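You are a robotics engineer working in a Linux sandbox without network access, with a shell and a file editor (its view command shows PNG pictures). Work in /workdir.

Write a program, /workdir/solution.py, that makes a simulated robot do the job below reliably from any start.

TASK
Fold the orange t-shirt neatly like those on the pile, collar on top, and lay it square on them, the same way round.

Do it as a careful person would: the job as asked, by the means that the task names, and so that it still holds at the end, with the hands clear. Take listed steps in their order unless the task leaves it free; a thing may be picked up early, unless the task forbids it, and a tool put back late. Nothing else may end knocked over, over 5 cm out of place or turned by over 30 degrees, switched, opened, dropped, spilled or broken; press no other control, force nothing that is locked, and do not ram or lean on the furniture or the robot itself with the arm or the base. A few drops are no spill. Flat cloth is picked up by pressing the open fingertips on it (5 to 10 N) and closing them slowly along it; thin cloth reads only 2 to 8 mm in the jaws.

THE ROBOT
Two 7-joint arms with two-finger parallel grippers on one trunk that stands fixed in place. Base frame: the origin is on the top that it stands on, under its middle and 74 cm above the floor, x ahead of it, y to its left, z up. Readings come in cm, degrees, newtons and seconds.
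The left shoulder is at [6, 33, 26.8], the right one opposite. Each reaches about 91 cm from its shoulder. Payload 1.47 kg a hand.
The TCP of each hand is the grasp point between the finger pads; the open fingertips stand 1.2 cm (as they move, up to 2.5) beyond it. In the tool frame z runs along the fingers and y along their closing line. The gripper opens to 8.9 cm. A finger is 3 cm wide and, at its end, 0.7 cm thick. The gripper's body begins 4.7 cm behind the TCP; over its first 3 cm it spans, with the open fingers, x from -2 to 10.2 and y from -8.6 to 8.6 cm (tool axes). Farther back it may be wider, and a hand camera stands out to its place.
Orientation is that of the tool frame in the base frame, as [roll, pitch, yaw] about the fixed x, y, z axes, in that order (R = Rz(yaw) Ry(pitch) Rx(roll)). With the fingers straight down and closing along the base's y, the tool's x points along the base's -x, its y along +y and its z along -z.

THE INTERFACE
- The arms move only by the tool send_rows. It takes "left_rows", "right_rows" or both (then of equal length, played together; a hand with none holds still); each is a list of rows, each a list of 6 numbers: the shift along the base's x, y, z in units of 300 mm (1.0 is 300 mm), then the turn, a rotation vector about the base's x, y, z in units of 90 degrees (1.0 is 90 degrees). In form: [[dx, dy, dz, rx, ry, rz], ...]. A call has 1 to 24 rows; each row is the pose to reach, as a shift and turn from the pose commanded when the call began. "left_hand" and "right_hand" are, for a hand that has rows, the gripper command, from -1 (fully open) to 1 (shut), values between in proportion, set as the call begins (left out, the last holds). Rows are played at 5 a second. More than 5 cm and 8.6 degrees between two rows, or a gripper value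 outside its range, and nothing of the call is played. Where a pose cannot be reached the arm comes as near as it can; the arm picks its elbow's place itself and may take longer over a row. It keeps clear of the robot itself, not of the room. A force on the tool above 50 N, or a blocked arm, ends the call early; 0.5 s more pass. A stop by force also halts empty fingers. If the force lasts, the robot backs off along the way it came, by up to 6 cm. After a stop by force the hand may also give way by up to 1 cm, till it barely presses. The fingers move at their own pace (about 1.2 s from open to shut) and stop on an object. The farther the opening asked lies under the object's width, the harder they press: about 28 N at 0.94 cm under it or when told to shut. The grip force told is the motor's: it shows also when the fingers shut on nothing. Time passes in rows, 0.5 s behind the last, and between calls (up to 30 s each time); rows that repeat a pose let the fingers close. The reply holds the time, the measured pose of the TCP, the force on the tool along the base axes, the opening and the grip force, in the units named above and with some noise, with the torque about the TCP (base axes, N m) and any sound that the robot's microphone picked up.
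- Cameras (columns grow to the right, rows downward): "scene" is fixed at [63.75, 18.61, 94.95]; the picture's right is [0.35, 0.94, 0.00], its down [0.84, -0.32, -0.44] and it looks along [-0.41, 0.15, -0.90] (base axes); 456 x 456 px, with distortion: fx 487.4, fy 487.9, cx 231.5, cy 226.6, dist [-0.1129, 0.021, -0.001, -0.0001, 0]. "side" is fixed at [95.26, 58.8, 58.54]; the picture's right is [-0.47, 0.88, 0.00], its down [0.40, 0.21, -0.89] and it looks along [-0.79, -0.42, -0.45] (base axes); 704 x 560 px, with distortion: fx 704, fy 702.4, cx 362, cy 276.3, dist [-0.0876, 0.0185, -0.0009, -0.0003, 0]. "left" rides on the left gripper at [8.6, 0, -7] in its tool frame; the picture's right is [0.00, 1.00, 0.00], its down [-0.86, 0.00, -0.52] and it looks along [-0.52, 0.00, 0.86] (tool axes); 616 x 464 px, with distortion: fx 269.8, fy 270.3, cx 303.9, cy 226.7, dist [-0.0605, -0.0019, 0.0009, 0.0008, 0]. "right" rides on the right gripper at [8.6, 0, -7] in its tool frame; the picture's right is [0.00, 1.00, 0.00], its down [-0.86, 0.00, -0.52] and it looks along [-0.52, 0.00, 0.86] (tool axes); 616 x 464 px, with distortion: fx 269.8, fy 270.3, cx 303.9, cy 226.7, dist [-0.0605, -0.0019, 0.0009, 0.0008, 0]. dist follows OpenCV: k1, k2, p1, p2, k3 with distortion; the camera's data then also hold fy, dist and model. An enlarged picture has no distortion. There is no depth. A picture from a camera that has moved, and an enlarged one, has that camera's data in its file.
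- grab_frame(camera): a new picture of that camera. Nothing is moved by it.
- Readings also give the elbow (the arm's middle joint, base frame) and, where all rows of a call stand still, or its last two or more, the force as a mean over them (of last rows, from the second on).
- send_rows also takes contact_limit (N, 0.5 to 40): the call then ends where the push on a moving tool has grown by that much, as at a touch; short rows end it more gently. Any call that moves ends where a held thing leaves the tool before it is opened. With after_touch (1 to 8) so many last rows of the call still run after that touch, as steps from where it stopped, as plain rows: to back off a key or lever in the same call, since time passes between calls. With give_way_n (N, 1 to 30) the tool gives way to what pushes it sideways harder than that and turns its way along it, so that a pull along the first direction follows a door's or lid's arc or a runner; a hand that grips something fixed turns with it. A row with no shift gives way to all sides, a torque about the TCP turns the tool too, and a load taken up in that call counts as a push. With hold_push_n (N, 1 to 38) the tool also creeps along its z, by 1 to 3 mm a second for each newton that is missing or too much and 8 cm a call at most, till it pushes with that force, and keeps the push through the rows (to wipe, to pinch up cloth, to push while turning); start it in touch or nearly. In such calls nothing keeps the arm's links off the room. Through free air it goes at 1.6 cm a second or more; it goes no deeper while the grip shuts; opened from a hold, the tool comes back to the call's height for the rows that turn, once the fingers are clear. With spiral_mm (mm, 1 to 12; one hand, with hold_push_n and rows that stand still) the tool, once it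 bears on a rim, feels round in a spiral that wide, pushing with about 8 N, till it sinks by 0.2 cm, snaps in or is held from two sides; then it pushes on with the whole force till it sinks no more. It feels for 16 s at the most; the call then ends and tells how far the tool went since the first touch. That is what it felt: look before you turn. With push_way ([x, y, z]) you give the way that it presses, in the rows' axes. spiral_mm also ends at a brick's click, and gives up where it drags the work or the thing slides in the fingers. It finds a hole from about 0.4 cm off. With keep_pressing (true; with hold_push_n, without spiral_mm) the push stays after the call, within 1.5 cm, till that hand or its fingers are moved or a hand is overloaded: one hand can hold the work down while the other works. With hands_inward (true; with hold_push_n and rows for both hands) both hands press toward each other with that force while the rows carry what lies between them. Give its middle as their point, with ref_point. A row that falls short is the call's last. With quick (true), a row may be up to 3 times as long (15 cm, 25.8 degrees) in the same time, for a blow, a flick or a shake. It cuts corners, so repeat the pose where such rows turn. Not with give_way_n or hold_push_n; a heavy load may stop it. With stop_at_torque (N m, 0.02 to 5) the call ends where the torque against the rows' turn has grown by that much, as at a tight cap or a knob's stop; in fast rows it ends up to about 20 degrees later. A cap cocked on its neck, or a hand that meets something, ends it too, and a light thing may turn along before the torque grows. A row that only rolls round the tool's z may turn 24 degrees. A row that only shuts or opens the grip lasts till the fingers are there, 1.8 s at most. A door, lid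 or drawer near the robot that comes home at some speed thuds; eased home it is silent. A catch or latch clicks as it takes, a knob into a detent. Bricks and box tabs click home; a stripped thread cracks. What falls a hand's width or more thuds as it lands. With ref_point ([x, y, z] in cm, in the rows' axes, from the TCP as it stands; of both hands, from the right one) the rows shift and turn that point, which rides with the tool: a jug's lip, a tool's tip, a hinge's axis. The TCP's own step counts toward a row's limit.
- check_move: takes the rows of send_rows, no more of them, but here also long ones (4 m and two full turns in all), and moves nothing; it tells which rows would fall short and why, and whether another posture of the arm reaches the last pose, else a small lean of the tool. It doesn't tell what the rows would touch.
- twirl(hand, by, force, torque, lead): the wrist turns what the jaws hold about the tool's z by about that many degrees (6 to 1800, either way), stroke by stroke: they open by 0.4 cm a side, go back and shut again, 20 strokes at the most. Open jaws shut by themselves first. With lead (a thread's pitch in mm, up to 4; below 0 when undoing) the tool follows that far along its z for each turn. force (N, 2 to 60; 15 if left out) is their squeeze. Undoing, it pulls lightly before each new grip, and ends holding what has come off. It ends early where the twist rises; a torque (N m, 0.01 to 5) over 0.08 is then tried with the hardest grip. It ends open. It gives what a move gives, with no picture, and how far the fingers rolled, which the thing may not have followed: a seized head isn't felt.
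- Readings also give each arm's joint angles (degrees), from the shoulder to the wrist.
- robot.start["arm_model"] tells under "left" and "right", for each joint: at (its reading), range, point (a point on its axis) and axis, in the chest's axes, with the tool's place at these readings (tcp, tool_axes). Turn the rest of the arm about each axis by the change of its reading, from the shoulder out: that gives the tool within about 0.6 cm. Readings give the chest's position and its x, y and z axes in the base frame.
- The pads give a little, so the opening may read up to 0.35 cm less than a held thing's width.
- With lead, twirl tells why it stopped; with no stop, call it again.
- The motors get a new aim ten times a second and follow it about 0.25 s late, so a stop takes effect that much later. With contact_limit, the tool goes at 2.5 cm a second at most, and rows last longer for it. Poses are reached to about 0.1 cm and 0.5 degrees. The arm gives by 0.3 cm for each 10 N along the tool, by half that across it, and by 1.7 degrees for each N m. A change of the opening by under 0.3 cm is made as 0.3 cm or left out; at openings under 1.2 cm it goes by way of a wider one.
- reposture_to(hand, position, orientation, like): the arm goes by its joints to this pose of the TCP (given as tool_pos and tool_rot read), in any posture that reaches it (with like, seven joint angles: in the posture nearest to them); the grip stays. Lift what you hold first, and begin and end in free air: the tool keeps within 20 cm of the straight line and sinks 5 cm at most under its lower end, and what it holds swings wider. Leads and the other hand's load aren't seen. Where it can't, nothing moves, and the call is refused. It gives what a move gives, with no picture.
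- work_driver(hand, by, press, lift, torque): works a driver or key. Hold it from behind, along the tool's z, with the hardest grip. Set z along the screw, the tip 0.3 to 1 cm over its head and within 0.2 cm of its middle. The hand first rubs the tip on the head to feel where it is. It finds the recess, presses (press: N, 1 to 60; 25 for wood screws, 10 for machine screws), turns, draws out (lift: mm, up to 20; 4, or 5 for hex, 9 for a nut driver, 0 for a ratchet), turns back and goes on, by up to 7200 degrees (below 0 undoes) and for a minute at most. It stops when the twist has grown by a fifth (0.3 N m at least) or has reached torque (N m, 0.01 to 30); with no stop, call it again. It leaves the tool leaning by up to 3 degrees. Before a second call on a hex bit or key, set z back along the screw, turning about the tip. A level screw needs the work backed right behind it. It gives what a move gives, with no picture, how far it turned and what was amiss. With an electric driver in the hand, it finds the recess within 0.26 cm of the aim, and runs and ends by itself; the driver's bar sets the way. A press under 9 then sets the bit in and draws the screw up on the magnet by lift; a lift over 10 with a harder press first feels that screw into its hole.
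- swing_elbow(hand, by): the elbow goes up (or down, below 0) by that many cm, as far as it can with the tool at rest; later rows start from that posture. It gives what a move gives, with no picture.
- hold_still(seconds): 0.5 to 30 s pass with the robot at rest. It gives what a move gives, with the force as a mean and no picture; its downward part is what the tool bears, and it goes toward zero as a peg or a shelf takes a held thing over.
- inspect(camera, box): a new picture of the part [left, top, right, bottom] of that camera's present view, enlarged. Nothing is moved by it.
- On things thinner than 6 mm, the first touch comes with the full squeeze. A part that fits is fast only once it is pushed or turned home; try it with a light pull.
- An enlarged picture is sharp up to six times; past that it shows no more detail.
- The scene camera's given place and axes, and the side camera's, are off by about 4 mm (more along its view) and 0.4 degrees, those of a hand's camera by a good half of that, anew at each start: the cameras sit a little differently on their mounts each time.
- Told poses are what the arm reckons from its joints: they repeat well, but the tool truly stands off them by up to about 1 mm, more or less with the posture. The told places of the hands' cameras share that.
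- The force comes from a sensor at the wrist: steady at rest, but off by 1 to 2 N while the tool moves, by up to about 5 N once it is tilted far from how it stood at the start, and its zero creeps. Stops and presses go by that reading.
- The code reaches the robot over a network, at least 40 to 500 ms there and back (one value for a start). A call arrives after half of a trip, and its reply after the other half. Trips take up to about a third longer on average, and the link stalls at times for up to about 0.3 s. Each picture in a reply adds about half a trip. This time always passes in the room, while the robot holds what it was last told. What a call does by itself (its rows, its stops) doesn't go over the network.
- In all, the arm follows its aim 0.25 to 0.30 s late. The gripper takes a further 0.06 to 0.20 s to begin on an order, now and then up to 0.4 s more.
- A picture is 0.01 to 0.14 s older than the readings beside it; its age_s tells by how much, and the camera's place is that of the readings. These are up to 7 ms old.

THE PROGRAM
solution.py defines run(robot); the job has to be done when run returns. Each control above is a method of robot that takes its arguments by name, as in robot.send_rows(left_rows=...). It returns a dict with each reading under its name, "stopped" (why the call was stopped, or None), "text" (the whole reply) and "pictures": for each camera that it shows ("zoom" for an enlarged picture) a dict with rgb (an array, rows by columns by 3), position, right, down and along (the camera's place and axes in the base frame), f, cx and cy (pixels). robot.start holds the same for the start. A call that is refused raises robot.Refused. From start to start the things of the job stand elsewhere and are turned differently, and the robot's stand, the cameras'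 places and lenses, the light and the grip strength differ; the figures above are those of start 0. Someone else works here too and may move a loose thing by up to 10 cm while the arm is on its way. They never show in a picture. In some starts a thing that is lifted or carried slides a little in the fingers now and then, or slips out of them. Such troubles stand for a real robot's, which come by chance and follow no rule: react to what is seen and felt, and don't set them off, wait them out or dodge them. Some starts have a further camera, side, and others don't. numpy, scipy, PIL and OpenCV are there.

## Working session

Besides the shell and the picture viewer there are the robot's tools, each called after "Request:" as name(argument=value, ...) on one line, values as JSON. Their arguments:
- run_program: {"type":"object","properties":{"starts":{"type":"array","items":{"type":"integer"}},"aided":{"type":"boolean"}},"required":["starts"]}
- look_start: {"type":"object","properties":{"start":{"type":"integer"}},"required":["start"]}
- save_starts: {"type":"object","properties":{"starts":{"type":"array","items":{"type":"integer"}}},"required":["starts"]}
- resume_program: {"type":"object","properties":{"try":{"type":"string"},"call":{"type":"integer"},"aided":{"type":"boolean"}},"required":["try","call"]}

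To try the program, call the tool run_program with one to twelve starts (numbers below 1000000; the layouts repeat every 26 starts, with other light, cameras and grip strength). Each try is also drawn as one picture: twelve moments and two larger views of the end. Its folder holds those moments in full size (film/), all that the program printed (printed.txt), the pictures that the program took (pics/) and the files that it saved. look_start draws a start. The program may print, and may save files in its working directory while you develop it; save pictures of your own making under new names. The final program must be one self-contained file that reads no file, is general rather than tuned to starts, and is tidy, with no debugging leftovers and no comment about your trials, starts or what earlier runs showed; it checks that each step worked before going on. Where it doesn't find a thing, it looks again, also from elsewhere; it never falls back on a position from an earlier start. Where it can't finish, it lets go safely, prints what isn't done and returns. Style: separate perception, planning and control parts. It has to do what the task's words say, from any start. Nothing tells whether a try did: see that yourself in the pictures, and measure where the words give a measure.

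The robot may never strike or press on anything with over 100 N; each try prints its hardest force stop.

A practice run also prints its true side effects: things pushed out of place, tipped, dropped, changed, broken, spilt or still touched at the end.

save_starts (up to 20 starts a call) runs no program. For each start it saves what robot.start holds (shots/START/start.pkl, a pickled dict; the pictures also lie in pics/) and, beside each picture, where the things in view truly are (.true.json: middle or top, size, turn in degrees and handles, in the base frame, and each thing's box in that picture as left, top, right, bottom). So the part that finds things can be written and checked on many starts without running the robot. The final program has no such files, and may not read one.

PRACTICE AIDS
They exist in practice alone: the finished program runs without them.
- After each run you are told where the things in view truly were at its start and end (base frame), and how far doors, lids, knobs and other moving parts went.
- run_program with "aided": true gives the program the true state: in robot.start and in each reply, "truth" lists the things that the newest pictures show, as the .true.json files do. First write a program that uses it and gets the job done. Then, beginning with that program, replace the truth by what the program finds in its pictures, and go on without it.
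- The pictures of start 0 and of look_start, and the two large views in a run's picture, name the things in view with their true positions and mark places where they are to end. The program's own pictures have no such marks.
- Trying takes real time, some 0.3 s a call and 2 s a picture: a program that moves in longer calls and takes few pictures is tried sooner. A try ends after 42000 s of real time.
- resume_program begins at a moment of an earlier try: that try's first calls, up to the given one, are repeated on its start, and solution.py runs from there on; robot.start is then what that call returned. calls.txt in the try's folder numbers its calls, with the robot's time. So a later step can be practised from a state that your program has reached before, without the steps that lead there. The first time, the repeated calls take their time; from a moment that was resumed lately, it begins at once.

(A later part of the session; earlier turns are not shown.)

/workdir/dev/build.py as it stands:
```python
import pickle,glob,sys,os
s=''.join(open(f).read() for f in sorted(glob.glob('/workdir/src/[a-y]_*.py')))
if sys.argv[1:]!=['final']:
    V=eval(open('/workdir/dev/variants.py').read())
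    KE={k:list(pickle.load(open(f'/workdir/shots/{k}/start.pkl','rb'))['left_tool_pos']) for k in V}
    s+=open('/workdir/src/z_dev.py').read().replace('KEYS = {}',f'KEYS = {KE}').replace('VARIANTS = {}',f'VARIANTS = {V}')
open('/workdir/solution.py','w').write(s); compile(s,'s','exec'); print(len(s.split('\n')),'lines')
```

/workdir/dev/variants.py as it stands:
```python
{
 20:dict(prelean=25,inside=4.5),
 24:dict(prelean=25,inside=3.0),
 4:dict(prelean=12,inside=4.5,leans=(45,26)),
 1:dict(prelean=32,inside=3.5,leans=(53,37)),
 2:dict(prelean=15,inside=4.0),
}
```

```bash
cd /workdir; cat src/b_perception.py; python3 dev/build.py; tail -5 solution.py
```

```text
# ---------------------------------------------------------------------------------------------- perception

MAP_CORNER, MAP_SIZE, MAP_CELL = vec(-36, -20), vec(84, 135), 0.25
PILE_HEIGHT, PILE_EDGE_HEIGHT = 3.9, 3.0


@dataclass(frozen=True)
class Pile:
    """The pile's top shirt. Its yaw is the azimuth from the collar to the folded end."""
    centre: np.ndarray
    yaw: float
    width: float
    length: float

    def point(self, along, across):
        return self.centre + heading(self.yaw) * along + heading(self.yaw + 90) * across

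    def local(self, points):
        offsets = np.asarray(points)[..., :2] - self.centre
        return offsets @ heading(self.yaw), offsets @ heading(self.yaw + 90)

    def surface(self, point):
        """Height of whatever cloth would lie on at this point."""
        along, across = self.local(point)
        inside = min(self.length / 2 - abs(along), self.width / 2 - abs(across))
        return PILE_HEIGHT * float(np.clip(inside + 1.5, 0, 1))

    def under_fingers(self, point, yaw, opening):
        """The highest such surface under the fingertips of an open hand."""
        return max(self.surface(point + x * heading(yaw) + y * heading(yaw + 90))
                   for x in (-1.2, 1.2) for y in (-opening / 2, opening / 2))


@dataclass(frozen=True)
class Grip:
    """A place to pinch, and the azimuth of the ridge that the fingers are to raise there."""
    point: np.ndarray
    ridge: float


@dataclass(frozen=True)
class Line:
    point: np.ndarray
    direction: np.ndarray
    scatter: float

    @staticmethod
    def through(points):
        """Robust fit, directed from the first point to the last."""
        fit = cv2.fitLine(points.astype(np.float32), cv2.DIST_HUBER, 0.3, 0.01, 0.01).ravel().astype(float)
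        direction = fit[:2] * (1 if fit[:2] @ (points[-1] - points[0]) >= 0 else -1)
        return Line(fit[2:], direction, float(np.std((points - fit[2:]) @ left_of(direction))))

    def nearest(self, point):
        return self.point + self.direction * ((point - self.point) @ self.direction)


def project(picture, points):
    """Pixel positions of points; those out of view fall outside the picture."""
    rays = points @ BENCH_AXES.T - np.asarray(picture["position"])
    depth = np.maximum(rays @ np.asarray(picture["along"]), 1e-3)
    x, y = rays @ np.asarray(picture["right"]) / depth, rays @ np.asarray(picture["down"]) / depth
    radius2 = x * x + y * y
    k1, k2, p1, p2, k3 = picture["dist"]
    gain = 1 + radius2 * (k1 + radius2 * (k2 + radius2 * k3))
    column = picture["f"] * (x * gain + 2 * p1 * x * y + p2 * (radius2 + 2 * x * x)) + picture["cx"]
    row = picture["fy"] * (y * gain + 2 * p2 * x * y + p1 * (radius2 + 2 * y * y)) + picture["cy"]
    return [np.where(radius2 < 3, value, -99).astype(np.float32) for value in (column, row)]


class TopView:
    """A picture mapped onto a level plane, its cells sorted by colour."""

    def __init__(self, picture, z):
        axes = [np.arange(0, size, MAP_CELL) + corner for size, corner in zip(MAP_SIZE, MAP_CORNER)]
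        self.u, self.v = np.meshgrid(*axes, indexing="ij")
        column, row = project(picture, np.stack([self.u, self.v, np.full_like(self.u, z)], -1))
        rows, columns = picture["rgb"].shape[:2]
        self.seen = (column > 1) & (column < columns - 2) & (row > 1) & (row < rows - 2)
        smooth = cv2.GaussianBlur(picture["rgb"].astype(np.float32), (0, 0), 0.8)
        red, green, blue = cv2.split(cv2.remap(smooth, column, row, cv2.INTER_LINEAR) + 1)
        self.warmth, self.light = np.log(red / blue), green
        bright = np.percentile(smooth[..., 1], 90)
        self.orange = self.seen & (self.warmth > 0.75) & (red > 1.25 * green) & (red > 0.15 * bright)
        self.blue = self.seen & (self.warmth < -0.1) & (blue > 0.15 * bright)
        self.bare = self.seen & ~self.orange & ~self.blue & (green > 0.35 * bright)

    def shirt(self):
        return Outline.of(self.orange, self.bare | self.blue, "orange shirt")

    def pile(self):
        return Outline.of(self.blue, self.bare, "pile")


@dataclass(frozen=True)
class Outline:
    """A counter-clockwise contour with a point every MAP_CELL; `real` marks where nothing hides the edge."""
    points: np.ndarray
    real: np.ndarray

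    @staticmethod
    def of(mask, background, name):
        square = np.ones((3, 3), np.uint8)
        mask = cv2.dilate(cv2.erode(mask.astype(np.uint8), square), square, iterations=2)
        contours = cv2.findContours(mask, cv2.RETR_EXTERNAL, cv2.CHAIN_APPROX_NONE)[0]
        largest = max(contours, key=cv2.contourArea, default=None)
        if largest is None or cv2.contourArea(largest) * MAP_CELL ** 2 < 60:
            raise Trouble(f"the {name} is not in view")
        cells = largest[:, 0, ::-1].astype(np.float32)
        if cv2.contourArea(cells, oriented=True) < 0:
            cells = cells[::-1]
        cells = np.mean([np.roll(cells, shift, 0) for shift in (-1, 0, 1)], 0)
        arc = np.r_[0, np.cumsum(np.linalg.norm(np.diff(cells, axis=0), axis=1))]
        cells = np.stack([np.interp(np.arange(0, arc[-1]), arc, cells[:, k]) for k in (0, 1)], 1)
        beside_background = cv2.dilate(background.astype(np.uint8), np.ones((7, 7), np.uint8))
        return Outline(cells * MAP_CELL + MAP_CORNER, beside_background[tuple(np.round(cells).astype(int).T)] > 0)

    def area(self):
        return cv2.contourArea(self.points.astype(np.float32))

    def extreme(self, direction, among=True):
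        """Index of the point that lies farthest that way."""
        return int(np.argmax(np.where(self.real & among, self.points @ direction, -np.inf)))

    def edge(self, index, start, stop):
        """Line through the stretch from `start` to `stop` cm past the index (before it, if negative)."""
        steps = np.linspace(start, stop, int(abs(stop - start) / MAP_CELL)) / MAP_CELL
        indices = (index + np.round(steps).astype(int)) % len(self.points)
        if self.real[indices].mean() < 0.7:
            raise Trouble("an edge of the shirt is hidden")
        return Line.through(self.points[indices[self.real[indices]]])

    def box_yaw(self, near):
        """Azimuth of that side of the tightest box which runs nearest to `near`."""
        angle = cv2.minAreaRect(self.points.astype(np.float32))[2]
        return near + (angle - near + 45) % 90 - 45


def glimpse(mask_name, picture):
    """The middle of whatever shows of the "shirt" or the "pile"."""
    points = getattr(TopView(picture, PILE_EDGE_HEIGHT), mask_name)().points
    return (points.min(0) + points.max(0)) / 2


def find_pile(picture):
    """The pile, from a picture that shows all of it."""
    outline = TopView(picture, PILE_EDGE_HEIGHT).pile()
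    (u, v), sizes, angle = cv2.minAreaRect(outline.points.astype(np.float32))
    pile = Pile(vec(u, v), angle + (0 if sizes[0] > sizes[1] else 90), min(sizes), max(sizes))
    if outline.real.mean() < 0.85 or outline.area() < 0.85 * pile.width * pile.length or pile.width < 20:
        raise Trouble("the pile is not wholly in view")
    along, across = pile.local(outline.points)
    corners = np.abs(across) > pile.width / 2 - 3
    collar_ahead = along[corners].max() < -along[corners].min()
    return fit_pile(outline, replace(pile, yaw=wrap(pile.yaw + 180 * collar_ahead)), resize=True)


def track_pile(picture, pile):
    """The pile's present place, from a picture in which it may be partly hidden."""
    outline = TopView(picture, PILE_EDGE_HEIGHT).pile()
    guess = replace(pile, yaw=outline.box_yaw(pile.yaw))
    along, across = guess.local(outline.points)
    return fit_pile(outline, replace(guess, centre=guess.point(along.max() - pile.length / 2,
                                                               across.min() + pile.width / 2)))


def fit_pile(outline, pile, resize=False):
    """Refine the pile by its two long sides and its folded end."""
    points = outline.points[outline.real]
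    for band in (2.5, 1.5, 1.0):
        along, across = pile.local(points)
        sides = [(np.abs(across - sign * pile.width / 2) < band) & (np.abs(along) < pile.length / 2 - 4)
                 for sign in (-1, 1)]
        end = (np.abs(along - pile.length / 2) < band) & (np.abs(across) < pile.width / 2 - 2)
        sides = {sign: side for sign, side in zip((-1, 1), sides) if side.sum() * MAP_CELL > 10}
        if end.sum() * MAP_CELL < 8 or len(sides) < 1 + resize:
            raise Trouble("too little of the pile's edges shows")
        slopes = [np.polyfit(along[side], across[side], 1)[0] for side in sides.values()]
        slopes += [-np.polyfit(across[end], along[end], 1)[0]]
        weights = [side.sum() ** 2 for side in sides.values()] + [2 * end.sum() ** 2]
        pile = replace(pile, yaw=pile.yaw + np.degrees(np.average(slopes, weights=weights)))
        along, across = pile.local(points)
        if resize:
            pile = replace(pile, width=np.median(across[sides[1]]) - np.median(across[sides[-1]]),
                           length=np.median(along[end]) - along.min())
        sideways = np.mean([np.median(across[side]) - sign * pile.width / 2 for sign, side in sides.items()])
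        pile = replace(pile, centre=pile.point(np.median(along[end]) - pile.length / 2, sideways))
    return pile


def find_sleeve_side(picture):
    """The azimuth in which a sleeve stands out from the heap's longest chord."""
    points = heap_outline(picture).points
    distances = np.linalg.norm(points[:, None] - points[None], axis=2)
    first, second = points[list(np.unravel_index(distances.argmax(), distances.shape))]
    heights = (points - first) @ left_of(unit(second - first))
    return azimuth(second - first) + (90 if heights.max() > -heights.min() else -90)


def heap_outline(picture):
    outline = TopView(picture, 1.5).shirt()
    if outline.real.mean() < 0.8:
        raise Trouble("the heap is not wholly in view")
    return outline


def find_loose_sleeve(picture, side):
    """The heap's middle, and a grip on the top edge of the sleeve on that side."""
    outline = heap_outline(picture)
    corner = outline.extreme(heading(side - 15))
    top = outline.edge(corner, -1.5, -9)
    point = top.nearest(outline.points[corner]) + 3.4 * top.direction - 0.2 * left_of(top.direction)
    return outline.points.mean(0), Grip(point, azimuth(-top.direction) + 5)


def find_trailing_sleeve(picture):
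    """A grip on the top edge of the sleeve that stays on the bench while the other one is held up."""
    outline = TopView(picture, 0.5).shirt()
    corner = outline.extreme(heading(-135))
    cuff, top = outline.edge(corner, 1.5, 11), outline.edge(corner, -1.5, -8)
    angle = wrap(azimuth(top.direction) - azimuth(cuff.direction))
    if not 55 < angle < 130 or max(cuff.scatter, top.scatter) > 0.7:
        raise Trouble("no cuff lies at the shirt's near end")
    point = top.nearest(outline.points[corner]) + 5.3 * top.direction - 0.9 * left_of(top.direction)
    return Grip(point, azimuth(top.direction) - 8)


def find_hem(picture, inset):
    """A grip on the hem, `inset` from its corner nearest the bench's front edge."""
    outline = TopView(picture, 0.5).shirt()
    corner = outline.extreme(heading(-30))
    hem = outline.edge(corner, 2, 18)
    if abs(wrap(azimuth(hem.direction) - 105)) > 35 or hem.scatter > 0.8:
        raise Trouble("the hem does not lie straight")
    point = hem.nearest(outline.points[corner]) + inset * hem.direction + 2.3 * left_of(hem.direction)
    return Grip(point, azimuth(hem.direction) - 90)


def find_shoulder(picture, outset, cuff):
    """A grip on the shoulder seam between the collar and the point where the cuff was let go."""
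    outline = TopView(picture, 0.5).shirt()
    corner = outline.extreme(heading(-100), among=np.abs(cuff[0] - outline.points[:, 0] - 25) < 5)
    seam = min((outline.edge(corner, start, start + 11) for start in (2, 5, 8)), key=lambda line: line.scatter)
    if abs(azimuth(seam.direction)) > 35 or seam.scatter > 0.6:
        raise Trouble("the shoulder does not lie straight")
    by_collar = seam.nearest(outline.points[corner]) + outset * seam.direction
    by_cuff = seam.nearest(cuff) - (26.2 - outset) * seam.direction
    return Grip((by_collar + by_cuff) / 2 + 2.1 * left_of(seam.direction), azimuth(seam.direction) + 77)


@dataclass(frozen=True)
class Strip:
    """The shirt with both sides tucked under, measured along it from the collar."""
    yaw: float
    collar: float
    length: float
    along: np.ndarray
    across: np.ndarray

    def edges(self, distance):
        """The points of its back edge and its front edge at that distance from the collar."""
        near = self.across[np.abs(self.along - distance) < 3]
        if near.size == 0 or np.ptp(near) < 15:
            raise Trouble("an edge of the strip is hidden")
        sides = near[near > (near.min() + near.max()) / 2], near[near < (near.min() + near.max()) / 2]
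        return [heading(self.yaw) * (self.collar + distance) + heading(self.yaw + 90) * np.median(side)
                for side in sides]

    def width(self, distance):
        back, front = self.edges(distance)
        return float(np.linalg.norm(back - front))


def find_strip(picture):
    outline = TopView(picture, 1.0).shirt()
    yaw = outline.box_yaw(90)
    points = outline.points[outline.real]
    along, across = points @ heading(yaw), points @ heading(yaw + 90)
    middle = (np.abs(along - along.min() - 28) < 18)
    slopes = [np.polyfit(along[side], across[side], 1)[0]
              for side in (middle & (across > across.mean()), middle & (across < across.mean())) if side.sum() > 40]
    if len(slopes) < 2:
        raise Trouble("the strip is not wholly in view")
    yaw += np.degrees(np.mean(slopes))
    along, across = points @ heading(yaw), points @ heading(yaw + 90)
    collar = np.mean([along[side].min() for side in (across > across.mean(), across < across.mean())])
    return Strip(yaw, collar, along.max() - collar, along - collar, across)


def overhangs(picture, pile):
    """How far the folded shirt reaches past the pile's collar end, folded end, near side and far side."""
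    outline = TopView(picture, PILE_HEIGHT + 1.5).shirt()
    if outline.real.mean() < 0.85:
        raise Trouble("the folded shirt is not wholly in view")
    along, across = pile.local(outline.points)
    return vec(-along.min(), along.max(), -across.min(), across.max()) - np.repeat([pile.length, pile.width], 2) / 2


909 lines
    for h in hands:
        y = [s.aim[h][3]] + [r[h][3] for r in rows]
        if np.ptp(y) > 150 and s.opening(h) < 1: log('   !! big turn', h, _r(y))
    return rows
Hands._rows = _drows
```

Request:
run_program(starts=[20,24,4,1,2], aided=true)

```text
start 20: the program ran to its end; ended at 117 s after 46 calls; force stops 0; side effects: none; picture: runs/015_start20/film.png
truly, at the start (base frame, cm): orange t-shirt middle [31.6, 28.6, 2.8], its own corners (two of the hem, then the upper outer ends) [[41.0, 31.5, 0.1], [30.8, 37.1, 1.8], [46.4, 30.4, 0.1], [22.3, 16.2, 0.1]], the middle of its top edge [22.6, 41.8, 1.3], 18% lying open; folded t-shirt middle [62.8, 43.9, 2.9], turned 54.0 degrees; folded t-shirt middle [61.4, 44.8, 0.9], turned 51.0 degrees
truly, at the end (base frame, cm): orange t-shirt middle [64.7, 42.6, 5.2], its own corners (two of the hem, then the upper outer ends) [[50.9, 43.4, 5.2], [64.2, 58.4, 4.1], [59.3, 52.5, 4.5], [56.6, 48.5, 5.1]], the middle of its top edge [48.5, 54.9, 3.6], 32% lying open; folded t-shirt middle [63.4, 43.1, 2.9], turned 52.0 degrees; folded t-shirt middle [61.2, 43.3, 0.9], turned 52.0 degrees
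overhangs [1.4 1.5 2.2 3.1]
overhangs [1.2 2.1 2.5 2.8]

start 24: the program ran to its end; ended at 118 s after 51 calls; force stops 0; side effects: none; picture: runs/015_start24/film.png
truly, at the start (base frame, cm): orange t-shirt middle [38.6, 23.2, 2.8], its own corners (two of the hem, then the upper outer ends) [[48.3, 24.8, 0.1], [38.9, 31.7, 1.8], [53.5, 23.0, 0.1], [27.7, 12.1, 0.1]], the middle of its top edge [31.4, 37.5, 1.3], 18% lying open; folded t-shirt middle [63.3, 46.0, 2.9], turned 41.0 degrees
truly, at the end (base frame, cm): orange t-shirt middle [65.0, 42.7, 5.3], its own corners (two of the hem, then the upper outer ends) [[50.7, 46.3, 4.1], [61.5, 58.4, 4.4], [58.3, 49.8, 4.5], [58.5, 51.4, 5.7]], the middle of its top edge [52.5, 55.8, 4.1], 30% lying open; folded t-shirt middle [63.7, 44.7, 2.9], turned 39.0 degrees; folded t-shirt middle [62.6, 46.2, 0.9], turned 40.0 degrees
overhangs [-0.4  2.   2.7  1.3]
overhangs [-1.3  2.2  2.9  1.1]

start 4: the program ran to its end; ended at 122 s after 47 calls; force stops 0; side effects: none; picture: runs/015_start4/film.png
truly, at the start (base frame, cm): orange t-shirt middle [39.0, 18.2, 2.8], its own corners (two of the hem, then the upper outer ends) [[48.6, 16.3, 0.1], [42.3, 26.0, 1.8], [53.0, 12.8, 0.1], [24.9, 11.6, 0.1]], the middle of its top edge [37.4, 34.1, 1.3], 18% lying open; folded t-shirt middle [59.1, 55.6, 2.9], turned 67.0 degrees; folded t-shirt middle [58.5, 57.1, 0.9], turned 64.0 degrees
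truly, at the end (base frame, cm): orange t-shirt middle [62.4, 54.6, 5.3], its own corners (two of the hem, then the upper outer ends) [[50.2, 54.9, 5.1], [54.9, 67.8, 4.3], [54.8, 60.4, 5.2], [52.9, 59.1, 5.0]], the middle of its top edge [44.9, 62.3, 4.1], 30% lying open; folded t-shirt middle [59.7, 54.7, 2.9], turned 65.0 degrees; folded t-shirt middle [57.8, 53.6, 0.9], turned 63.0 degrees
overhangs [0.4 1.8 1.  2.1]
overhangs [-0.3  2.6  0.7  2.5]

start 1: the program ran to its end; ended at 100 s after 47 calls; force stops 0; side effects: none; picture: runs/015_start1/film.png
truly, at the start (base frame, cm): orange t-shirt middle [31.7, 14.7, 2.8], its own corners (two of the hem, then the upper outer ends) [[41.4, 13.6, 0.1], [34.2, 22.8, 1.8], [46.0, 10.6, 0.1], [18.2, 6.9, 0.1]], the middle of its top edge [28.6, 30.4, 1.3], 17% lying open; folded t-shirt middle [61.8, 48.0, 2.9], turned 57.0 degrees; folded t-shirt middle [60.5, 49.0, 0.9], turned 54.0 degrees
truly, at the end (base frame, cm): orange t-shirt middle [65.1, 45.5, 5.1], its own corners (two of the hem, then the upper outer ends) [[50.9, 47.2, 4.8], [59.8, 60.6, 4.4], [59.8, 51.2, 4.9], [54.3, 50.5, 5.2]], the middle of its top edge [49.8, 55.7, 4.1], 29% lying open; folded t-shirt middle [62.2, 47.0, 2.9], turned 56.0 degrees; folded t-shirt middle [60.3, 47.2, 0.9], turned 55.0 degrees
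overhangs [-0.6  2.4  1.3  1.4]
overhangs [-0.8  2.8  1.3  1.4]

start 2: the program ran to its end; ended at 13 s after 8 calls; force stops 0; side effects: ts pile was pushed out of place; picture: runs/015_start2/film.png
truly, at the start (base frame, cm): orange t-shirt middle [18.7, 0.2, 2.8], its own corners (two of the hem, then the upper outer ends) [[28.4, 1.4, 0.1], [19.4, 8.7, 1.8], [33.6, -0.5, 0.1], [7.4, -10.4, 0.1]], the middle of its top edge [12.1, 14.8, 1.3], 18% lying open; folded t-shirt middle [40.6, 32.0, 2.9], turned 42.0 degrees; folded t-shirt middle [40.3, 34.0, 0.9], turned 40.0 degrees
truly, at the end (base frame, cm): orange t-shirt middle [18.7, 0.2, 2.8], its own corners (two of the hem, then the upper outer ends) [[28.4, 1.4, 0.1], [19.4, 8.7, 1.8], [33.6, -0.5, 0.1], [7.4, -10.4, 0.1]], the middle of its top edge [12.1, 14.8, 1.3], 18% lying open
Not done: a move ended early (out of reach)
```

```bash
cd /workdir; cat runs/015_start2/log.txt; cat runs/015_start1/log.txt; cat dev/fin.py; ls runs/015_start1/pics
```

```text
variant 2 {'hem': 9.9, 'shoulder': 7.3, 'reversal': 30.0, 'inside': 4.0, 'fold': 1.0, 'opening': 8.9, 'newtons': 7.0, 'prelean': 15, 'leans': (50, 33), 'taut': 0.4, 'over': 0.0}
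t=2.4 fetch_pile/go_high | l [5.1,59.2,48.9] L17 F[0.1,-0.5,-0.2] w8.88 el-25 j7 -44 | r [30.0,10.0,36.0] L0 F[0.1,-0.2,0.3] w8.88 el19 j7 -26 
   look left  own [[19.1,21.1,0.1],[7.6,19.9,1.8],[24.1,23.4,0.1],[12.6,-2.1,0.1]] neck [-1.9,19.0,1.3] top 8.3 size None
   > find_pile Pile [6.3, 51.6] -2.9 27.3x35.4
   look left  own [[19.1,21.1,0.1],[7.6,19.9,1.8],[24.1,23.4,0.1],[12.6,-2.1,0.1]] neck [-1.9,19.0,1.3] top 8.3 size None
   > find_sleeve_side 31.5
   > plan_fetch 9 6
t=8.2 fetch_pile/push_pile | l [10.7,43.1,15.6] L16 F[-0.1,0.4,0.0] w8.88 el-21 j7 62 
t=9.9 fetch_pile/go_high | l [5.1,59.2,48.8] L17 F[0.1,0.1,0.1] w8.88 el-23 j7 -48 | r [30.0,10.0,36.0] L0 F[0.2,-0.1,0.2] w8.88 el19 j7 -26 
   look left  own [[19.1,21.1,0.1],[7.6,19.9,1.8],[24.1,23.4,0.1],[12.6,-2.1,0.1]] neck [-1.9,19.0,1.3] top 8.3 size None
   > track_pile Pile [6.6, 60.6] 3.1 27.3x35.4
   look left  own [[19.1,21.1,0.1],[7.6,19.9,1.8],[24.1,23.4,0.1],[12.6,-2.1,0.1]] neck [-1.9,19.0,1.3] top 8.3 size None
   > find_loose_sleeve [11.6, 13.6] Grip [23.7, 20.3] 74
t=13.1 take_sleeves/grip/pinch/press | l [23.2,21.6,25.8] L1 F[-0.6,1.8,-1.8] w5.99 el-19 j7 66 
real 54
variant 1 {'hem': 9.9, 'shoulder': 7.3, 'reversal': 30.0, 'inside': 3.5, 'fold': 1.0, 'opening': 8.9, 'newtons': 7.0, 'prelean': 32, 'leans': (53, 37), 'taut': 0.4, 'over': 0.0}
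t=2.2 fetch_pile/go_high | l [-0.2,60.9,45.2] L12 F[0.1,-0.1,-0.3] w8.88 el-22 j7 8 | r [28.4,16.0,34.5] L0 F[-0.1,0.2,-0.2] w8.88 el26 j7 -52 
t=3.4 fetch_pile/go_high | l [5.2,59.2,48.8] L17 F[0.0,0.0,-0.2] w8.88 el-23 j7 -48 | r [30.0,10.0,36.0] L0 F[0.1,0.0,0.3] w8.88 el23 j7 -21 
   look left  own [[19.7,38.9,0.1],[8.1,40.3,1.8],[25.0,40.0,0.1],[8.0,17.7,0.1]] neck [-1.3,41.7,1.3] top 8.3 size None
   > find_pile Pile [9.8, 77.4] 12.0 27.3x35.2
   look left  own [[19.7,38.9,0.1],[8.1,40.3,1.8],[25.0,40.0,0.1],[8.0,17.7,0.1]] neck [-1.3,41.7,1.3] top 8.3 size None
   > find_sleeve_side 20.3
   > plan_fetch -7 0
t=7.8 fetch_pile/push_pile | l [7.6,87.9,15.3] L0 F[0.3,-0.1,0.8] w8.88 el-7 j7 29 
t=10.2 fetch_pile/go_high | l [5.2,59.2,48.8] L17 F[0.1,-0.3,-0.2] w8.88 el-23 j7 -48 | r [30.0,10.0,36.0] L0 F[0.1,0.0,-0.1] w8.88 el23 j7 -21 
   look left  own [[19.7,38.9,0.1],[8.1,40.3,1.8],[25.0,40.0,0.1],[8.0,17.7,0.1]] neck [-1.3,41.7,1.3] top 8.3 size None
   > track_pile Pile [12.2, 70.0] 15.3 27.3x35.2
   look left  own [[19.7,38.9,0.1],[8.1,40.3,1.8],[25.0,40.0,0.1],[8.0,17.7,0.1]] neck [-1.3,41.7,1.3] top 8.3 size None
   > find_loose_sleeve [10.9, 32.8] Grip [24.0, 36.7] 61
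t=12.6 take_sleeves/grip/pinch/press | l [24.2,36.8,2.6] L0 F[-0.1,0.3,6.2] w6.08 el-7 j7 61 
t=16.4 take_sleeves/grip/pinch | l [24.0,36.8,5.3] L0 F[-0.1,-0.1,-0.1] w0.45 el-9 j7 57 
t=19.0 take_sleeves | l [25.8,55.8,52.0] L13 F[-0.1,-0.8,-1.0] w0.45 el-11 j7 41 | r [13.9,23.0,32.9] L17 F[-0.8,0.8,1.3] w8.88 el23 j7 -1 
   look right  own [[22.8,45.5,0.1],[19.5,49.6,2.0],[28.6,58.1,50.2],[8.1,37.4,0.4]] neck [26.2,63.6,15.2] top 52.3 size None
   > find_trailing_sleeve Grip [9.1, 40.2] 67
t=20.8 take_sleeves/grip/pinch/press | r [9.0,40.2,2.5] L0 F[-0.1,0.1,4.5] w4.99 el26 j7 54 
t=21.6 take_sleeves/grip/pinch/press | r [9.0,40.2,2.5] L0 F[0.1,-0.6,5.0] w5.04 el26 j7 54 
t=22.3 take_sleeves/grip/pinch/press | r [9.0,40.3,2.5] L0 F[0.3,-1.4,6.7] w5.04 el26 j7 54 
t=25.3 take_sleeves/grip/pinch | r [9.1,40.2,5.1] L0 F[0.0,0.0,0.1] w0.24 el26 j7 53 
t=30.7 spread_hem | l [-9.8,72.0,27.3] L0 F[-0.1,-0.9,0.1] w0.4 el-19 j7 27 | r [5.7,13.9,27.2] L15 F[-0.2,0.9,0.5] w0.24 el21 j7 -10 
t=31.9 spread_hem | l [-11.5,71.5,14.1] L0 F[0.2,-0.4,0.0] w0.4 el-18 j7 24 | r [4.0,13.5,14.1] L17 F[-0.2,1.1,0.9] w0.24 el22 j7 -15 
t=35.2 spread_hem/release | l [18.1,38.0,30.9] L17 F[0.4,-0.7,0.0] w5.95 el-27 j7 -31 
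   look left  own [[29.2,35.6,1.0],[16.5,78.0,4.6],[-14.8,75.4,0.1],[4.5,10.8,12.3]] neck [-9.3,42.3,1.1] top 13.4 size None top [12.1,70.1] 15 low [10.5,70.2] 13
   > find_hem Grip [24.3, 44.2] 18
t=36.7 spread_hem/grip/pinch/press | l [24.4,44.2,2.6] L0 F[-1.3,-0.1,5.4] w4.99 el-7 j7 8 
t=40.3 spread_hem/grip/pinch | l [24.3,44.1,5.2] L0 F[-0.1,-0.3,-0.2] w0.35 el-8 j7 6 
t=46.6 spread_shoulder | l [17.6,68.0,22.3] L0 F[0.0,-0.6,0.0] w0.35 el-12 j7 44 | r [17.7,15.0,19.3] L8 F[-0.2,0.6,0.4] w0.24 el19 j7 -10 
t=48.5 spread_shoulder | l [35.0,68.0,7.1] L0 F[0.1,-0.1,0.2] w0.35 el0 j7 59 | r [35.0,14.9,4.0] L0 F[-0.6,0.6,0.3] w0.24 el29 j7 -12 
t=51.1 spread_shoulder/release | r [18.1,16.2,28.8] L17 F[-0.4,0.4,1.3] w4.96 el16 j7 -20 
   look right  own [[29.0,69.0,4.1],[6.9,67.8,4.1],[1.5,41.6,0.4],[35.1,12.9,2.3]] neck [3.5,20.2,1.4] top 9.8 size None top [12.1,70.1] 15 low [10.5,70.2] 13
   > find_shoulder Grip [15.7, 17.5] 82
t=52.9 spread_shoulder/grip/pinch/press | r [15.6,17.5,2.5] L0 F[-0.1,-2.5,6.3] w4.99 el17 j7 3 
t=56.5 spread_shoulder/grip/pinch | r [15.7,17.5,5.2] L0 F[-0.1,0.2,-0.1] w0.35 el20 j7 10 
t=63.0 tuck_sides | l [4.6,70.5,32.7] L0 F[0.0,-0.7,-0.4] w0.35 el-16 j7 29 | r [4.0,9.5,30.0] L28 F[-0.3,2.1,1.0] w0.35 el16 j7 -8 
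t=65.8 tuck_sides | l [31.3,70.8,6.7] L0 F[-1.8,-1.1,12.1] w0.35 el-1 j7 55 | r [32.0,9.5,3.3] L1 F[-2.1,-0.3,4.1] w0.4 el21 j7 -32 
t=70.8 tuck_sides/release | l [20.1,48.1,40.7] L17 F[-0.1,-0.4,0.4] w4.48 el-19 j7 69 | r [20.0,21.1,38.8] L17 F[-0.0,0.1,1.0] w4.48 el12 j7 -17 
   look left  own [[23.5,72.5,4.1],[11.5,72.5,4.1],[23.5,22.9,0.1],[11.7,18.2,0.5]] neck [21.0,7.6,0.2] top 8.0 size None top [12.1,70.1] 15 low [10.5,70.2] 13
   look right  own [[23.5,72.5,4.1],[11.5,72.5,4.1],[23.5,22.9,0.1],[11.7,18.2,0.5]] neck [21.0,7.6,0.2] top 8.0 size None top [12.1,70.1] 15 low [10.5,70.2] 13
   > find_strip Strip yaw 91.1 collar 5.9 len 45.5 [[[7.3, 14.0], [33.3, 14.5]], [[6.5, 26.0], [32.7, 26.5]], [[6.2, 42.0], [32.8, 42.5]]][26.0, 26.2, 26.5]
t=73.4 take_strip/pinch_layers/press | l [9.7,42.4,1.7] L0 F[-1.5,-1.2,6.2] w8.93 el-14 j7 156 | r [28.1,42.7,2.4] L32 F[-0.4,0.2,5.9] w8.88 el41 j7 -106 
t=77.2 take_strip/pinch_layers | l [9.8,42.3,2.9] L0 F[2.1,-2.0,6.1] w0.8 el-15 j7 152 | r [28.1,42.7,3.5] L32 F[-0.1,0.1,6.4] w0.77 el41 j7 -106 
t=78.7 take_strip/pinch_layers | l [9.6,42.2,5.8] L0 F[0.4,-0.4,-0.1] w0.8 el-17 j7 148 | r [28.1,42.6,6.3] L32 F[-0.4,1.4,1.2] w0.72 el40 j7 -104 
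t=81.7 lay_on_pile | l [9.6,37.3,40.7] L0 F[0.2,-0.4,-0.6] w0.8 el-26 j7 150 | r [28.3,37.6,40.5] L32 F[-0.6,1.1,0.7] w0.72 el37 j7 -90 
t=85.9 lay_on_pile | l [-7.4,74.8,40.8] L0 F[-0.1,-0.4,-0.6] w0.72 el-17 j7 28 | r [-2.5,56.8,40.6] L50 F[-0.4,2.1,2.4] w0.67 el21 j7 16 
   look left  own [[-1.6,62.4,10.5],[-6.9,74.1,9.2],[-4.1,66.6,16.1],[-7.2,64.5,13.4]] neck [-10.1,64.8,6.5] top 42.1 size None top [12.1,70.1] 15 low [10.5,70.2] 13
   > track_pile Pile [12.4, 70.4] 15.3 27.3x35.2
t=90.4 lay_on_pile | l [25.3,84.1,8.0] L6 F[-0.6,-0.9,0.7] w0.72 el-1 j7 51 | r [30.1,66.1,8.4] L48 F[-3.0,0.5,7.4] w0.72 el33 j7 -19 
t=94.8 lay_on_pile/release | l [14.0,64.1,41.2] L15 F[-0.4,-0.5,0.0] w4.51 el-16 j7 64 | r [30.0,9.9,36.0] L0 F[0.3,0.0,0.0] w4.51 el16 j7 -32 
   look left  own [[4.5,61.7,4.8],[0.2,77.1,4.4],[7.3,71.1,4.9],[4.2,66.4,5.1]] neck [-2.6,66.4,4.1] top 7.6 size None top [12.1,70.1] 15 low [10.5,70.2] 13
   > overhangs [-0.6, 2.4, 1.3, 1.4]
   > plan_return 7.5 -3.3
t=98.7 return_pile/push_pile | l [12.1,59.7,15.7] L16 F[0.1,-0.3,0.3] w8.88 el-17 j7 77 
t=99.8 return_pile | l [11.9,71.2,41.1] L15 F[-0.1,-0.3,-0.3] w8.88 el-14 j7 53 
   look left  own [[2.6,69.4,4.8],[-0.6,85.1,4.4],[6.1,78.5,4.9],[2.7,74.1,5.2]] neck [-4.2,74.6,4.1] top 7.6 size None top [10.7,77.2] 11 low [9.3,76.0] 10
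   > overhangs [-0.8, 2.8, 1.3, 1.4]
real 2920
# ortho view of the last left picture in the pile's own frame, with the true pile outline: fin.py round [index] starts...
import sys,re; sys.path.insert(0,'dev')
from pt import *
def view(d,idx,S=11,z=5.0):
    f=sorted(glob.glob(f'{d}/pics/*_left.png'))[idx]; p=geo.load(f[:-4]); L=[l for l in open(d+'/log.txt') if 'look left' in l]
    l=L[idx if idx<0 else idx-1]; m=re.search(r'top \[([-\d.]+),([-\d.]+)\] (-?\d+)',l)
    if m: P=Pile(vec(float(m[1]),float(m[2])),float(m[3]),28.6,37.2)
    else:
        m=re.findall(r'PILE \[([-\d.]+), ?([-\d.]+)\] (-?[\d.]+)',open(d+'/log.txt').read())[-1]; P=Pile(vec(float(m[0]),float(m[1])),float(m[2]),28.6,37.2)
    a,c=np.meshgrid(np.arange(-25,25,1/S),np.arange(-21,21,1/S),indexing='ij')
    pts=P.centre+a[...,None]*heading(P.yaw)+c[...,None]*heading(P.yaw+90)
    col,row=project(p,np.concatenate([pts,np.full(a.shape+(1,),z)],-1)); im=cv2.remap(p['rgb'],col,row,cv2.INTER_CUBIC)
    im=np.clip(im.astype(float)*215/np.percentile(im[...,0],97),0,255).astype(np.uint8)[:,:,::-1].copy()
    for g,cl in((0,(255,80,0)),(2.5,(0,0,255))): cv2.rectangle(im,(int((21-14.3-g)*S),int((25-18.6-g)*S)),(int((21+14.3+g)*S),int((25+18.6+g)*S)),cl,1)
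    m=re.search(r'own (\[\[.*\]\]) neck (\[[^\]]*\])',l)
    if m:
        for q in eval(m[1])+[eval(m[2])]:
            x,y=P.local(np.array(q)); cv2.circle(im,(int((y+21)*S),int((x+25)*S)),4,(0,255,0),1)
    cv2.putText(im,d[5:],(4,14),0,.5,(0,0,0),1); return im
if __name__=='__main__':
    idx=int(sys.argv[2]); ds=[f'runs/{sys.argv[1]}_start{k}' for k in sys.argv[3:]] or sorted(glob.glob(f'runs/{sys.argv[1]}_*'))
    I=[]
    for d in ds:
        try: I.append(view(d,idx))
        except Exception as e: print(d,e)
    n=4 if len(I)>6 else 3
    while len(I)%n: I.append(I[0]*0)
    cv2.imwrite('out/a.png',np.vstack([np.hstack(I[i:i+n]) for i in range(0,len(I),n)]))
000_left.json
000_left.png
000_right.json
000_right.png
000_scene.json
000_scene.png
000_side.json
000_side.png
003_left.json
003_left.png
004_left.json
004_left.png
008_left.json
008_left.png
009_left.json
009_left.png
014_right.json
014_right.png
024_left.json
024_left.png
032_right.json
032_right.png
041_left.json
041_left.png
042_right.json
042_right.png
048_side.json
048_side.png
051_side.json
051_side.png
052_left.json
052_left.png
056_left.json
056_left.png
060_left.json
060_left.png
```

View /workdir/runs/015_start1/film.png

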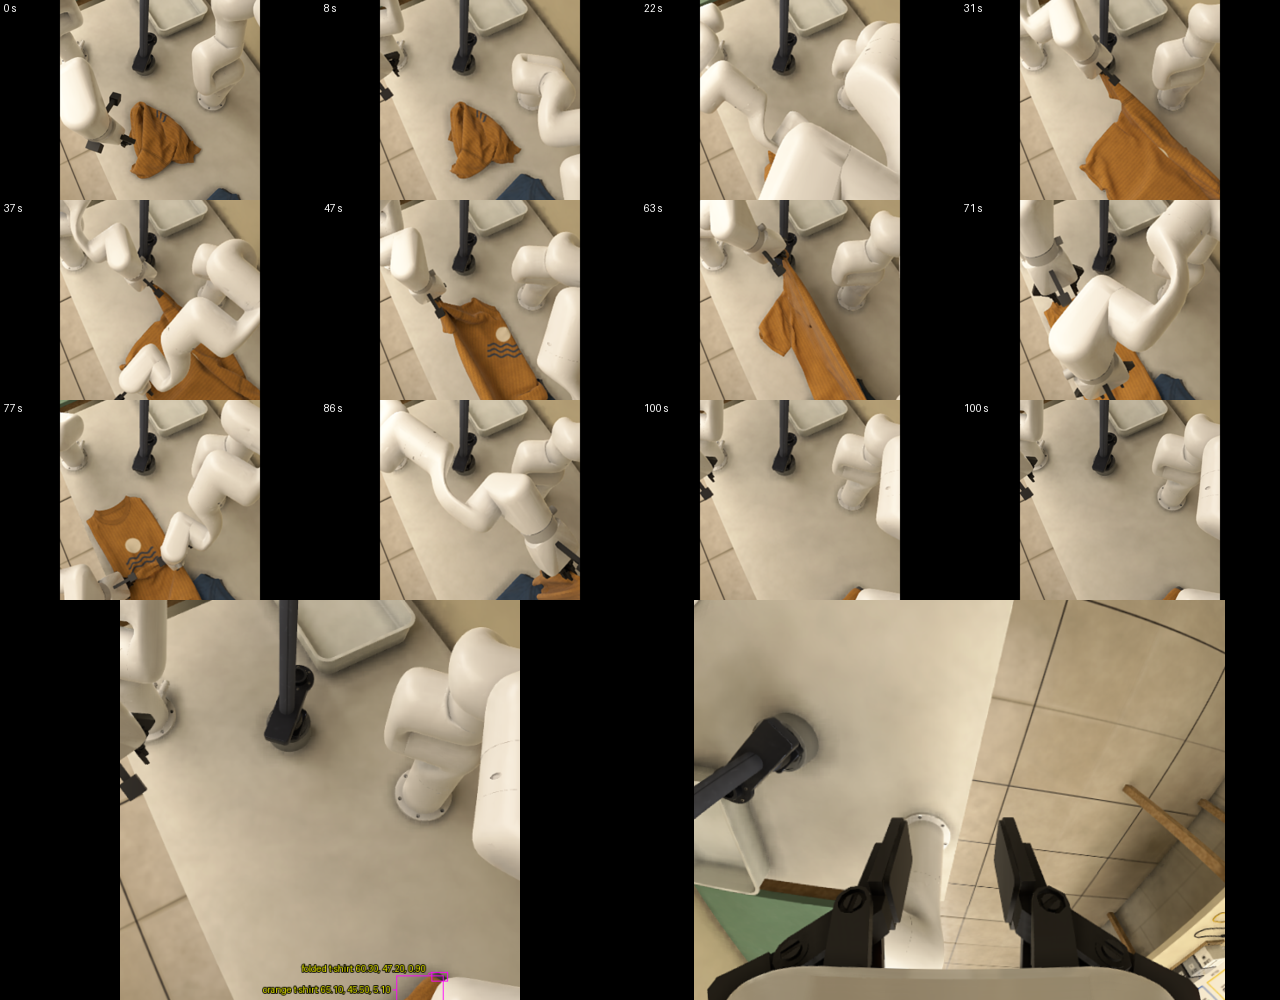

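```bash
cd /workdir; python3 dev/fin.py 015 -1 20 24 4 1; for k in 20 24 4; do echo == $k; grep -A30 find_strip runs/015_start$k/log.txt | cut -c1-260; done
```

```text
== 20
   > find_strip Strip yaw 90.9 collar 5.9 len 45.8 [[[5.8, 14.0], [33.1, 14.4]], [[5.2, 25.9], [33.0, 26.4]], [[5.0, 41.9], [33.0, 42.4]]][27.4, 27.8, 28.0]
t=88.5 take_strip/pinch_layers/press | l [9.6,42.3,1.6] L0 F[-3.1,-0.4,8.5] w8.93 el-14 j7 155 | r [27.6,42.5,2.3] L25 F[0.1,-1.8,5.2] w8.93 el42 j7 -93 
t=92.2 take_strip/pinch_layers | l [9.7,42.3,2.9] L0 F[-0.6,0.6,6.3] w0.72 el-15 j7 152 | r [27.7,42.6,3.4] L25 F[-0.4,-0.9,7.9] w0.67 el42 j7 -93 
t=93.9 take_strip/pinch_layers | l [9.5,42.2,5.8] L0 F[-0.4,-0.2,-0.3] w0.72 el-17 j7 148 | r [27.6,42.4,6.1] L25 F[0.2,-0.5,-0.5] w0.64 el42 j7 -92 
t=97.0 lay_on_pile | l [9.4,37.1,40.7] L0 F[0.1,0.2,-0.6] w0.72 el-26 j7 150 | r [27.8,37.5,40.5] L25 F[-0.1,-0.1,-0.6] w0.64 el37 j7 -84 
t=101.4 lay_on_pile | l [-4.0,74.1,40.7] L0 F[-0.1,-0.1,-0.2] w0.67 el-16 j7 28 | r [-0.4,56.0,40.6] L46 F[0.2,-0.1,-0.3] w0.64 el23 j7 22 
   look left  own [[1.8,60.5,10.5],[-3.3,75.7,10.4],[-0.4,70.4,12.1],[-1.6,66.0,12.2]] neck [-2.6,65.0,4.0] top 41.6 size None top [15.2,68.2] 11 low [13.6,67.9] 9
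   > track_pile Pile [14.6, 68.2] 11.3 27.1x35.1
t=106.4 lay_on_pile | l [28.4,80.6,8.2] L5 F[-1.5,-0.4,1.1] w0.72 el-0 j7 52 | r [31.9,62.6,8.1] L33 F[-1.7,-0.8,3.5] w0.64 el35 j7 -7 
t=110.9 lay_on_pile/release | l [15.9,61.7,41.3] L14 F[0.1,-0.2,0.9] w4.51 el-16 j7 64 | r [29.9,9.8,36.0] L0 F[-0.1,-0.1,0.7] w4.51 el14 j7 -36 
   look left  own [[6.6,59.0,5.2],[4.2,78.8,4.1],[5.4,71.3,4.5],[6.6,66.6,5.1]] neck [-3.5,64.7,3.7] top 8.3 size None top [15.2,68.2] 11 low [13.6,67.9] 9
   > overhangs [1.4, 1.5, 2.2, 3.1]
   > plan_return 7.5 -2.4
t=115.1 return_pile/push_pile | l [14.2,57.8,15.7] L16 F[-0.8,0.2,0.2] w8.88 el-16 j7 78 
t=116.4 return_pile | l [14.3,69.0,41.1] L14 F[-0.4,0.4,-0.4] w8.88 el-14 j7 53 
   look left  own [[5.3,66.7,5.2],[4.1,86.7,4.1],[4.8,79.1,4.5],[5.7,74.3,5.1]] neck [-4.5,73.1,3.6] top 8.2 size None top [14.4,75.3] 7 low [12.7,73.9] 7
   > overhangs [1.2, 2.1, 2.5, 2.8]
real 3779
== 24
   > find_strip Strip yaw 91.6 collar 5.2 len 46.2 [[[6.9, 13.4], [32.4, 14.1]], [[6.5, 25.4], [31.8, 26.1]], [[5.7, 41.3], [31.7, 42.1]]][25.5, 25.3, 26.1]
t=86.5 take_strip/pinch_layers/press | l [8.6,41.9,1.6] L0 F[-2.0,-0.4,6.8] w8.92 el-15 j7 154 | r [27.8,42.5,2.1] L25 F[0.1,0.1,0.5] w8.88 el40 j7 -99 
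t=87.4 take_strip/pinch_layers/press | l [8.6,41.9,1.6] L0 F[-2.5,0.1,7.7] w8.92 el-15 j7 154 | r [27.7,42.5,1.9] L25 F[-0.9,-0.2,4.1] w8.88 el40 j7 -99 
t=88.3 take_strip/pinch_layers/press | l [8.6,41.9,1.6] L0 F[-2.4,-0.0,7.6] w8.92 el-15 j7 154 | r [27.7,42.5,1.9] L25 F[-0.7,-0.7,5.0] w8.88 el40 j7 -99 
t=92.2 take_strip/pinch_layers | l [8.8,42.1,2.9] L1 F[1.0,0.1,7.1] w0.71 el-16 j7 152 | r [27.8,42.6,2.9] L25 F[-0.4,-1.0,6.5] w0.53 el40 j7 -99 
t=93.9 take_strip/pinch_layers | l [8.6,42.0,5.6] L0 F[-0.3,0.3,-0.2] w0.69 el-18 j7 149 | r [27.8,42.5,5.5] L25 F[0.0,0.0,0.1] w0.53 el40 j7 -98 
t=97.7 lay_on_pile | l [8.6,36.9,40.9] L1 F[0.1,0.3,-0.7] w0.69 el-27 j7 153 | r [28.2,37.4,40.6] L25 F[0.2,0.1,-0.7] w0.53 el36 j7 -89 
t=102.1 lay_on_pile | l [-6.3,75.8,41.0] L1 F[0.1,-0.1,-0.6] w0.64 el-16 j7 26 | r [-1.7,56.9,40.6] L50 F[-0.6,-0.3,-1.0] w0.48 el21 j7 20 
   look left  own [[-1.0,59.1,10.2],[-4.7,72.6,8.5],[-3.6,65.8,13.2],[-5.6,65.8,13.9]] neck [-4.9,64.6,6.0] top 42.2 size None top [13.6,69.9] 14 low [12.0,69.9] 11
   > track_pile Pile [13.4, 69.8] 13.4 27.5x35.5
t=107.3 lay_on_pile | l [26.7,83.2,8.0] L7 F[-0.8,-0.3,1.4] w0.69 el-1 j7 49 | r [31.4,64.5,7.8] L40 F[-2.2,-0.6,2.8] w0.53 el33 j7 -13 
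t=111.4 lay_on_pile/release | l [14.7,63.4,41.1] L15 F[-0.0,0.3,0.2] w4.49 el-16 j7 64 | r [30.2,10.0,35.7] L0 F[-0.1,-0.0,-0.3] w4.53 el16 j7 -32 
   look left  own [[6.6,58.9,4.1],[0.3,73.8,4.4],[6.6,67.4,4.5],[5.3,68.1,5.7]] neck [-1.3,64.7,4.1] top 8.5 size None top [13.6,69.9] 14 low [12.0,69.9] 11
   > overhangs [-0.4, 2.0, 2.7, 1.3]
   > plan_return 7.5 -17.1
t=116.2 return_pile/push_pile | l [1.9,59.9,15.5] L17 F[-0.4,0.4,0.5] w8.88 el-24 j7 52 
t=117.5 return_pile | l [12.2,70.7,41.0] L14 F[0.1,0.6,-0.3] w8.88 el-15 j7 36 
   look left  own [[3.1,68.6,4.1],[2.2,84.8,4.4],[6.0,76.4,4.5],[5.0,77.7,5.7]] neck [-2.3,76.6,4.1] top 8.4 size None top [13.4,76.7] -6 low [11.6,76.9] -5
   > overhangs [-1.3, 2.2, 2.9, 1.1]
real 3565
== 4
   > find_strip Strip yaw 90.9 collar 4.5 len 46.9 [[[6.9, 12.6], [33.2, 13.1]], [[6.0, 24.6], [32.8, 25.1]], [[5.7, 40.6], [33.0, 41.1]]][26.3, 26.8, 27.3]
t=88.8 take_strip/pinch_layers/press | l [10.2,41.4,1.6] L0 F[-2.7,-0.1,6.5] w8.93 el-14 j7 158 | r [28.1,41.6,1.8] L12 F[-0.6,-1.0,4.3] w8.87 el36 j7 -90 
t=89.9 take_strip/pinch_layers/press | l [10.2,41.4,1.6] L0 F[-3.5,-0.8,9.7] w8.93 el-14 j7 158 | r [28.1,41.6,1.8] L12 F[-0.8,-2.1,6.2] w8.93 el36 j7 -90 
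t=94.0 take_strip/pinch_layers | l [10.4,41.5,2.9] L1 F[-0.1,-0.2,7.5] w0.72 el-15 j7 154 | r [28.2,41.8,3.1] L12 F[-0.1,0.7,6.8] w0.64 el36 j7 -91 
t=95.9 take_strip/pinch_layers | l [10.3,41.3,5.8] L0 F[-0.7,0.3,-0.7] w0.72 el-17 j7 149 | r [28.1,41.6,5.7] L12 F[-0.1,0.1,-0.1] w0.64 el36 j7 -91 
t=99.2 lay_on_pile | l [10.2,36.3,41.0] L0 F[-0.1,0.1,-1.2] w0.72 el-25 j7 150 | r [28.3,36.6,40.9] L12 F[-0.1,0.2,-0.6] w0.64 el33 j7 -87 
t=104.0 lay_on_pile | l [-10.8,68.8,41.0] L1 F[0.1,-0.1,-0.6] w0.72 el-20 j7 32 | r [-5.3,51.3,40.9] L41 F[-0.1,0.4,0.1] w0.61 el21 j7 16 
   look left  own [[-4.0,58.3,11.5],[-8.9,67.9,9.9],[-8.0,62.0,14.3],[-8.8,60.1,13.1]] neck [-10.1,58.3,5.6] top 42.2 size None top [8.3,65.1] 18 low [6.8,65.3] 15
   > track_pile Pile [8.2, 65.8] 17.7 27.7x35.6
t=109.9 lay_on_pile | l [20.9,79.3,7.9] L0 F[-1.2,-0.2,0.9] w0.72 el-3 j7 53 | r [26.4,61.8,7.9] L30 F[-1.3,-0.1,2.0] w0.64 el31 j7 -11 
t=114.2 lay_on_pile/release | l [10.1,59.5,41.2] L14 F[-0.6,-0.1,-0.1] w4.52 el-20 j7 69 | r [29.9,9.8,35.9] L0 F[0.2,0.5,0.1] w4.52 el20 j7 -25 
   look left  own [[1.2,58.8,5.1],[-4.1,71.4,4.3],[0.8,65.9,5.2],[0.4,63.7,5.0]] neck [-7.7,60.5,4.1] top 7.8 size None top [8.3,65.1] 18 low [6.8,65.3] 15
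   > overhangs [0.4, 1.8, 1.0, 2.1]
   > plan_return 16.5 3.7
t=119.6 return_pile/push_pile | l [10.1,64.9,15.4] L17 F[-1.1,-0.1,-0.8] w8.84 el-15 j7 81 
t=121.2 return_pile | l [5.0,75.2,41.3] L15 F[-0.7,-0.0,0.1] w8.84 el-15 j7 54 
   look left  own [[-3.3,74.3,5.1],[-9.1,86.8,4.3],[-4.0,81.5,5.2],[-4.4,79.2,5.0]] neck [-12.3,75.8,4.1] top 7.8 size None top [3.5,80.9] 20 low [3.0,78.8] 18
   > overhangs [-0.3, 2.6, 0.7, 2.5]
real 3310
```

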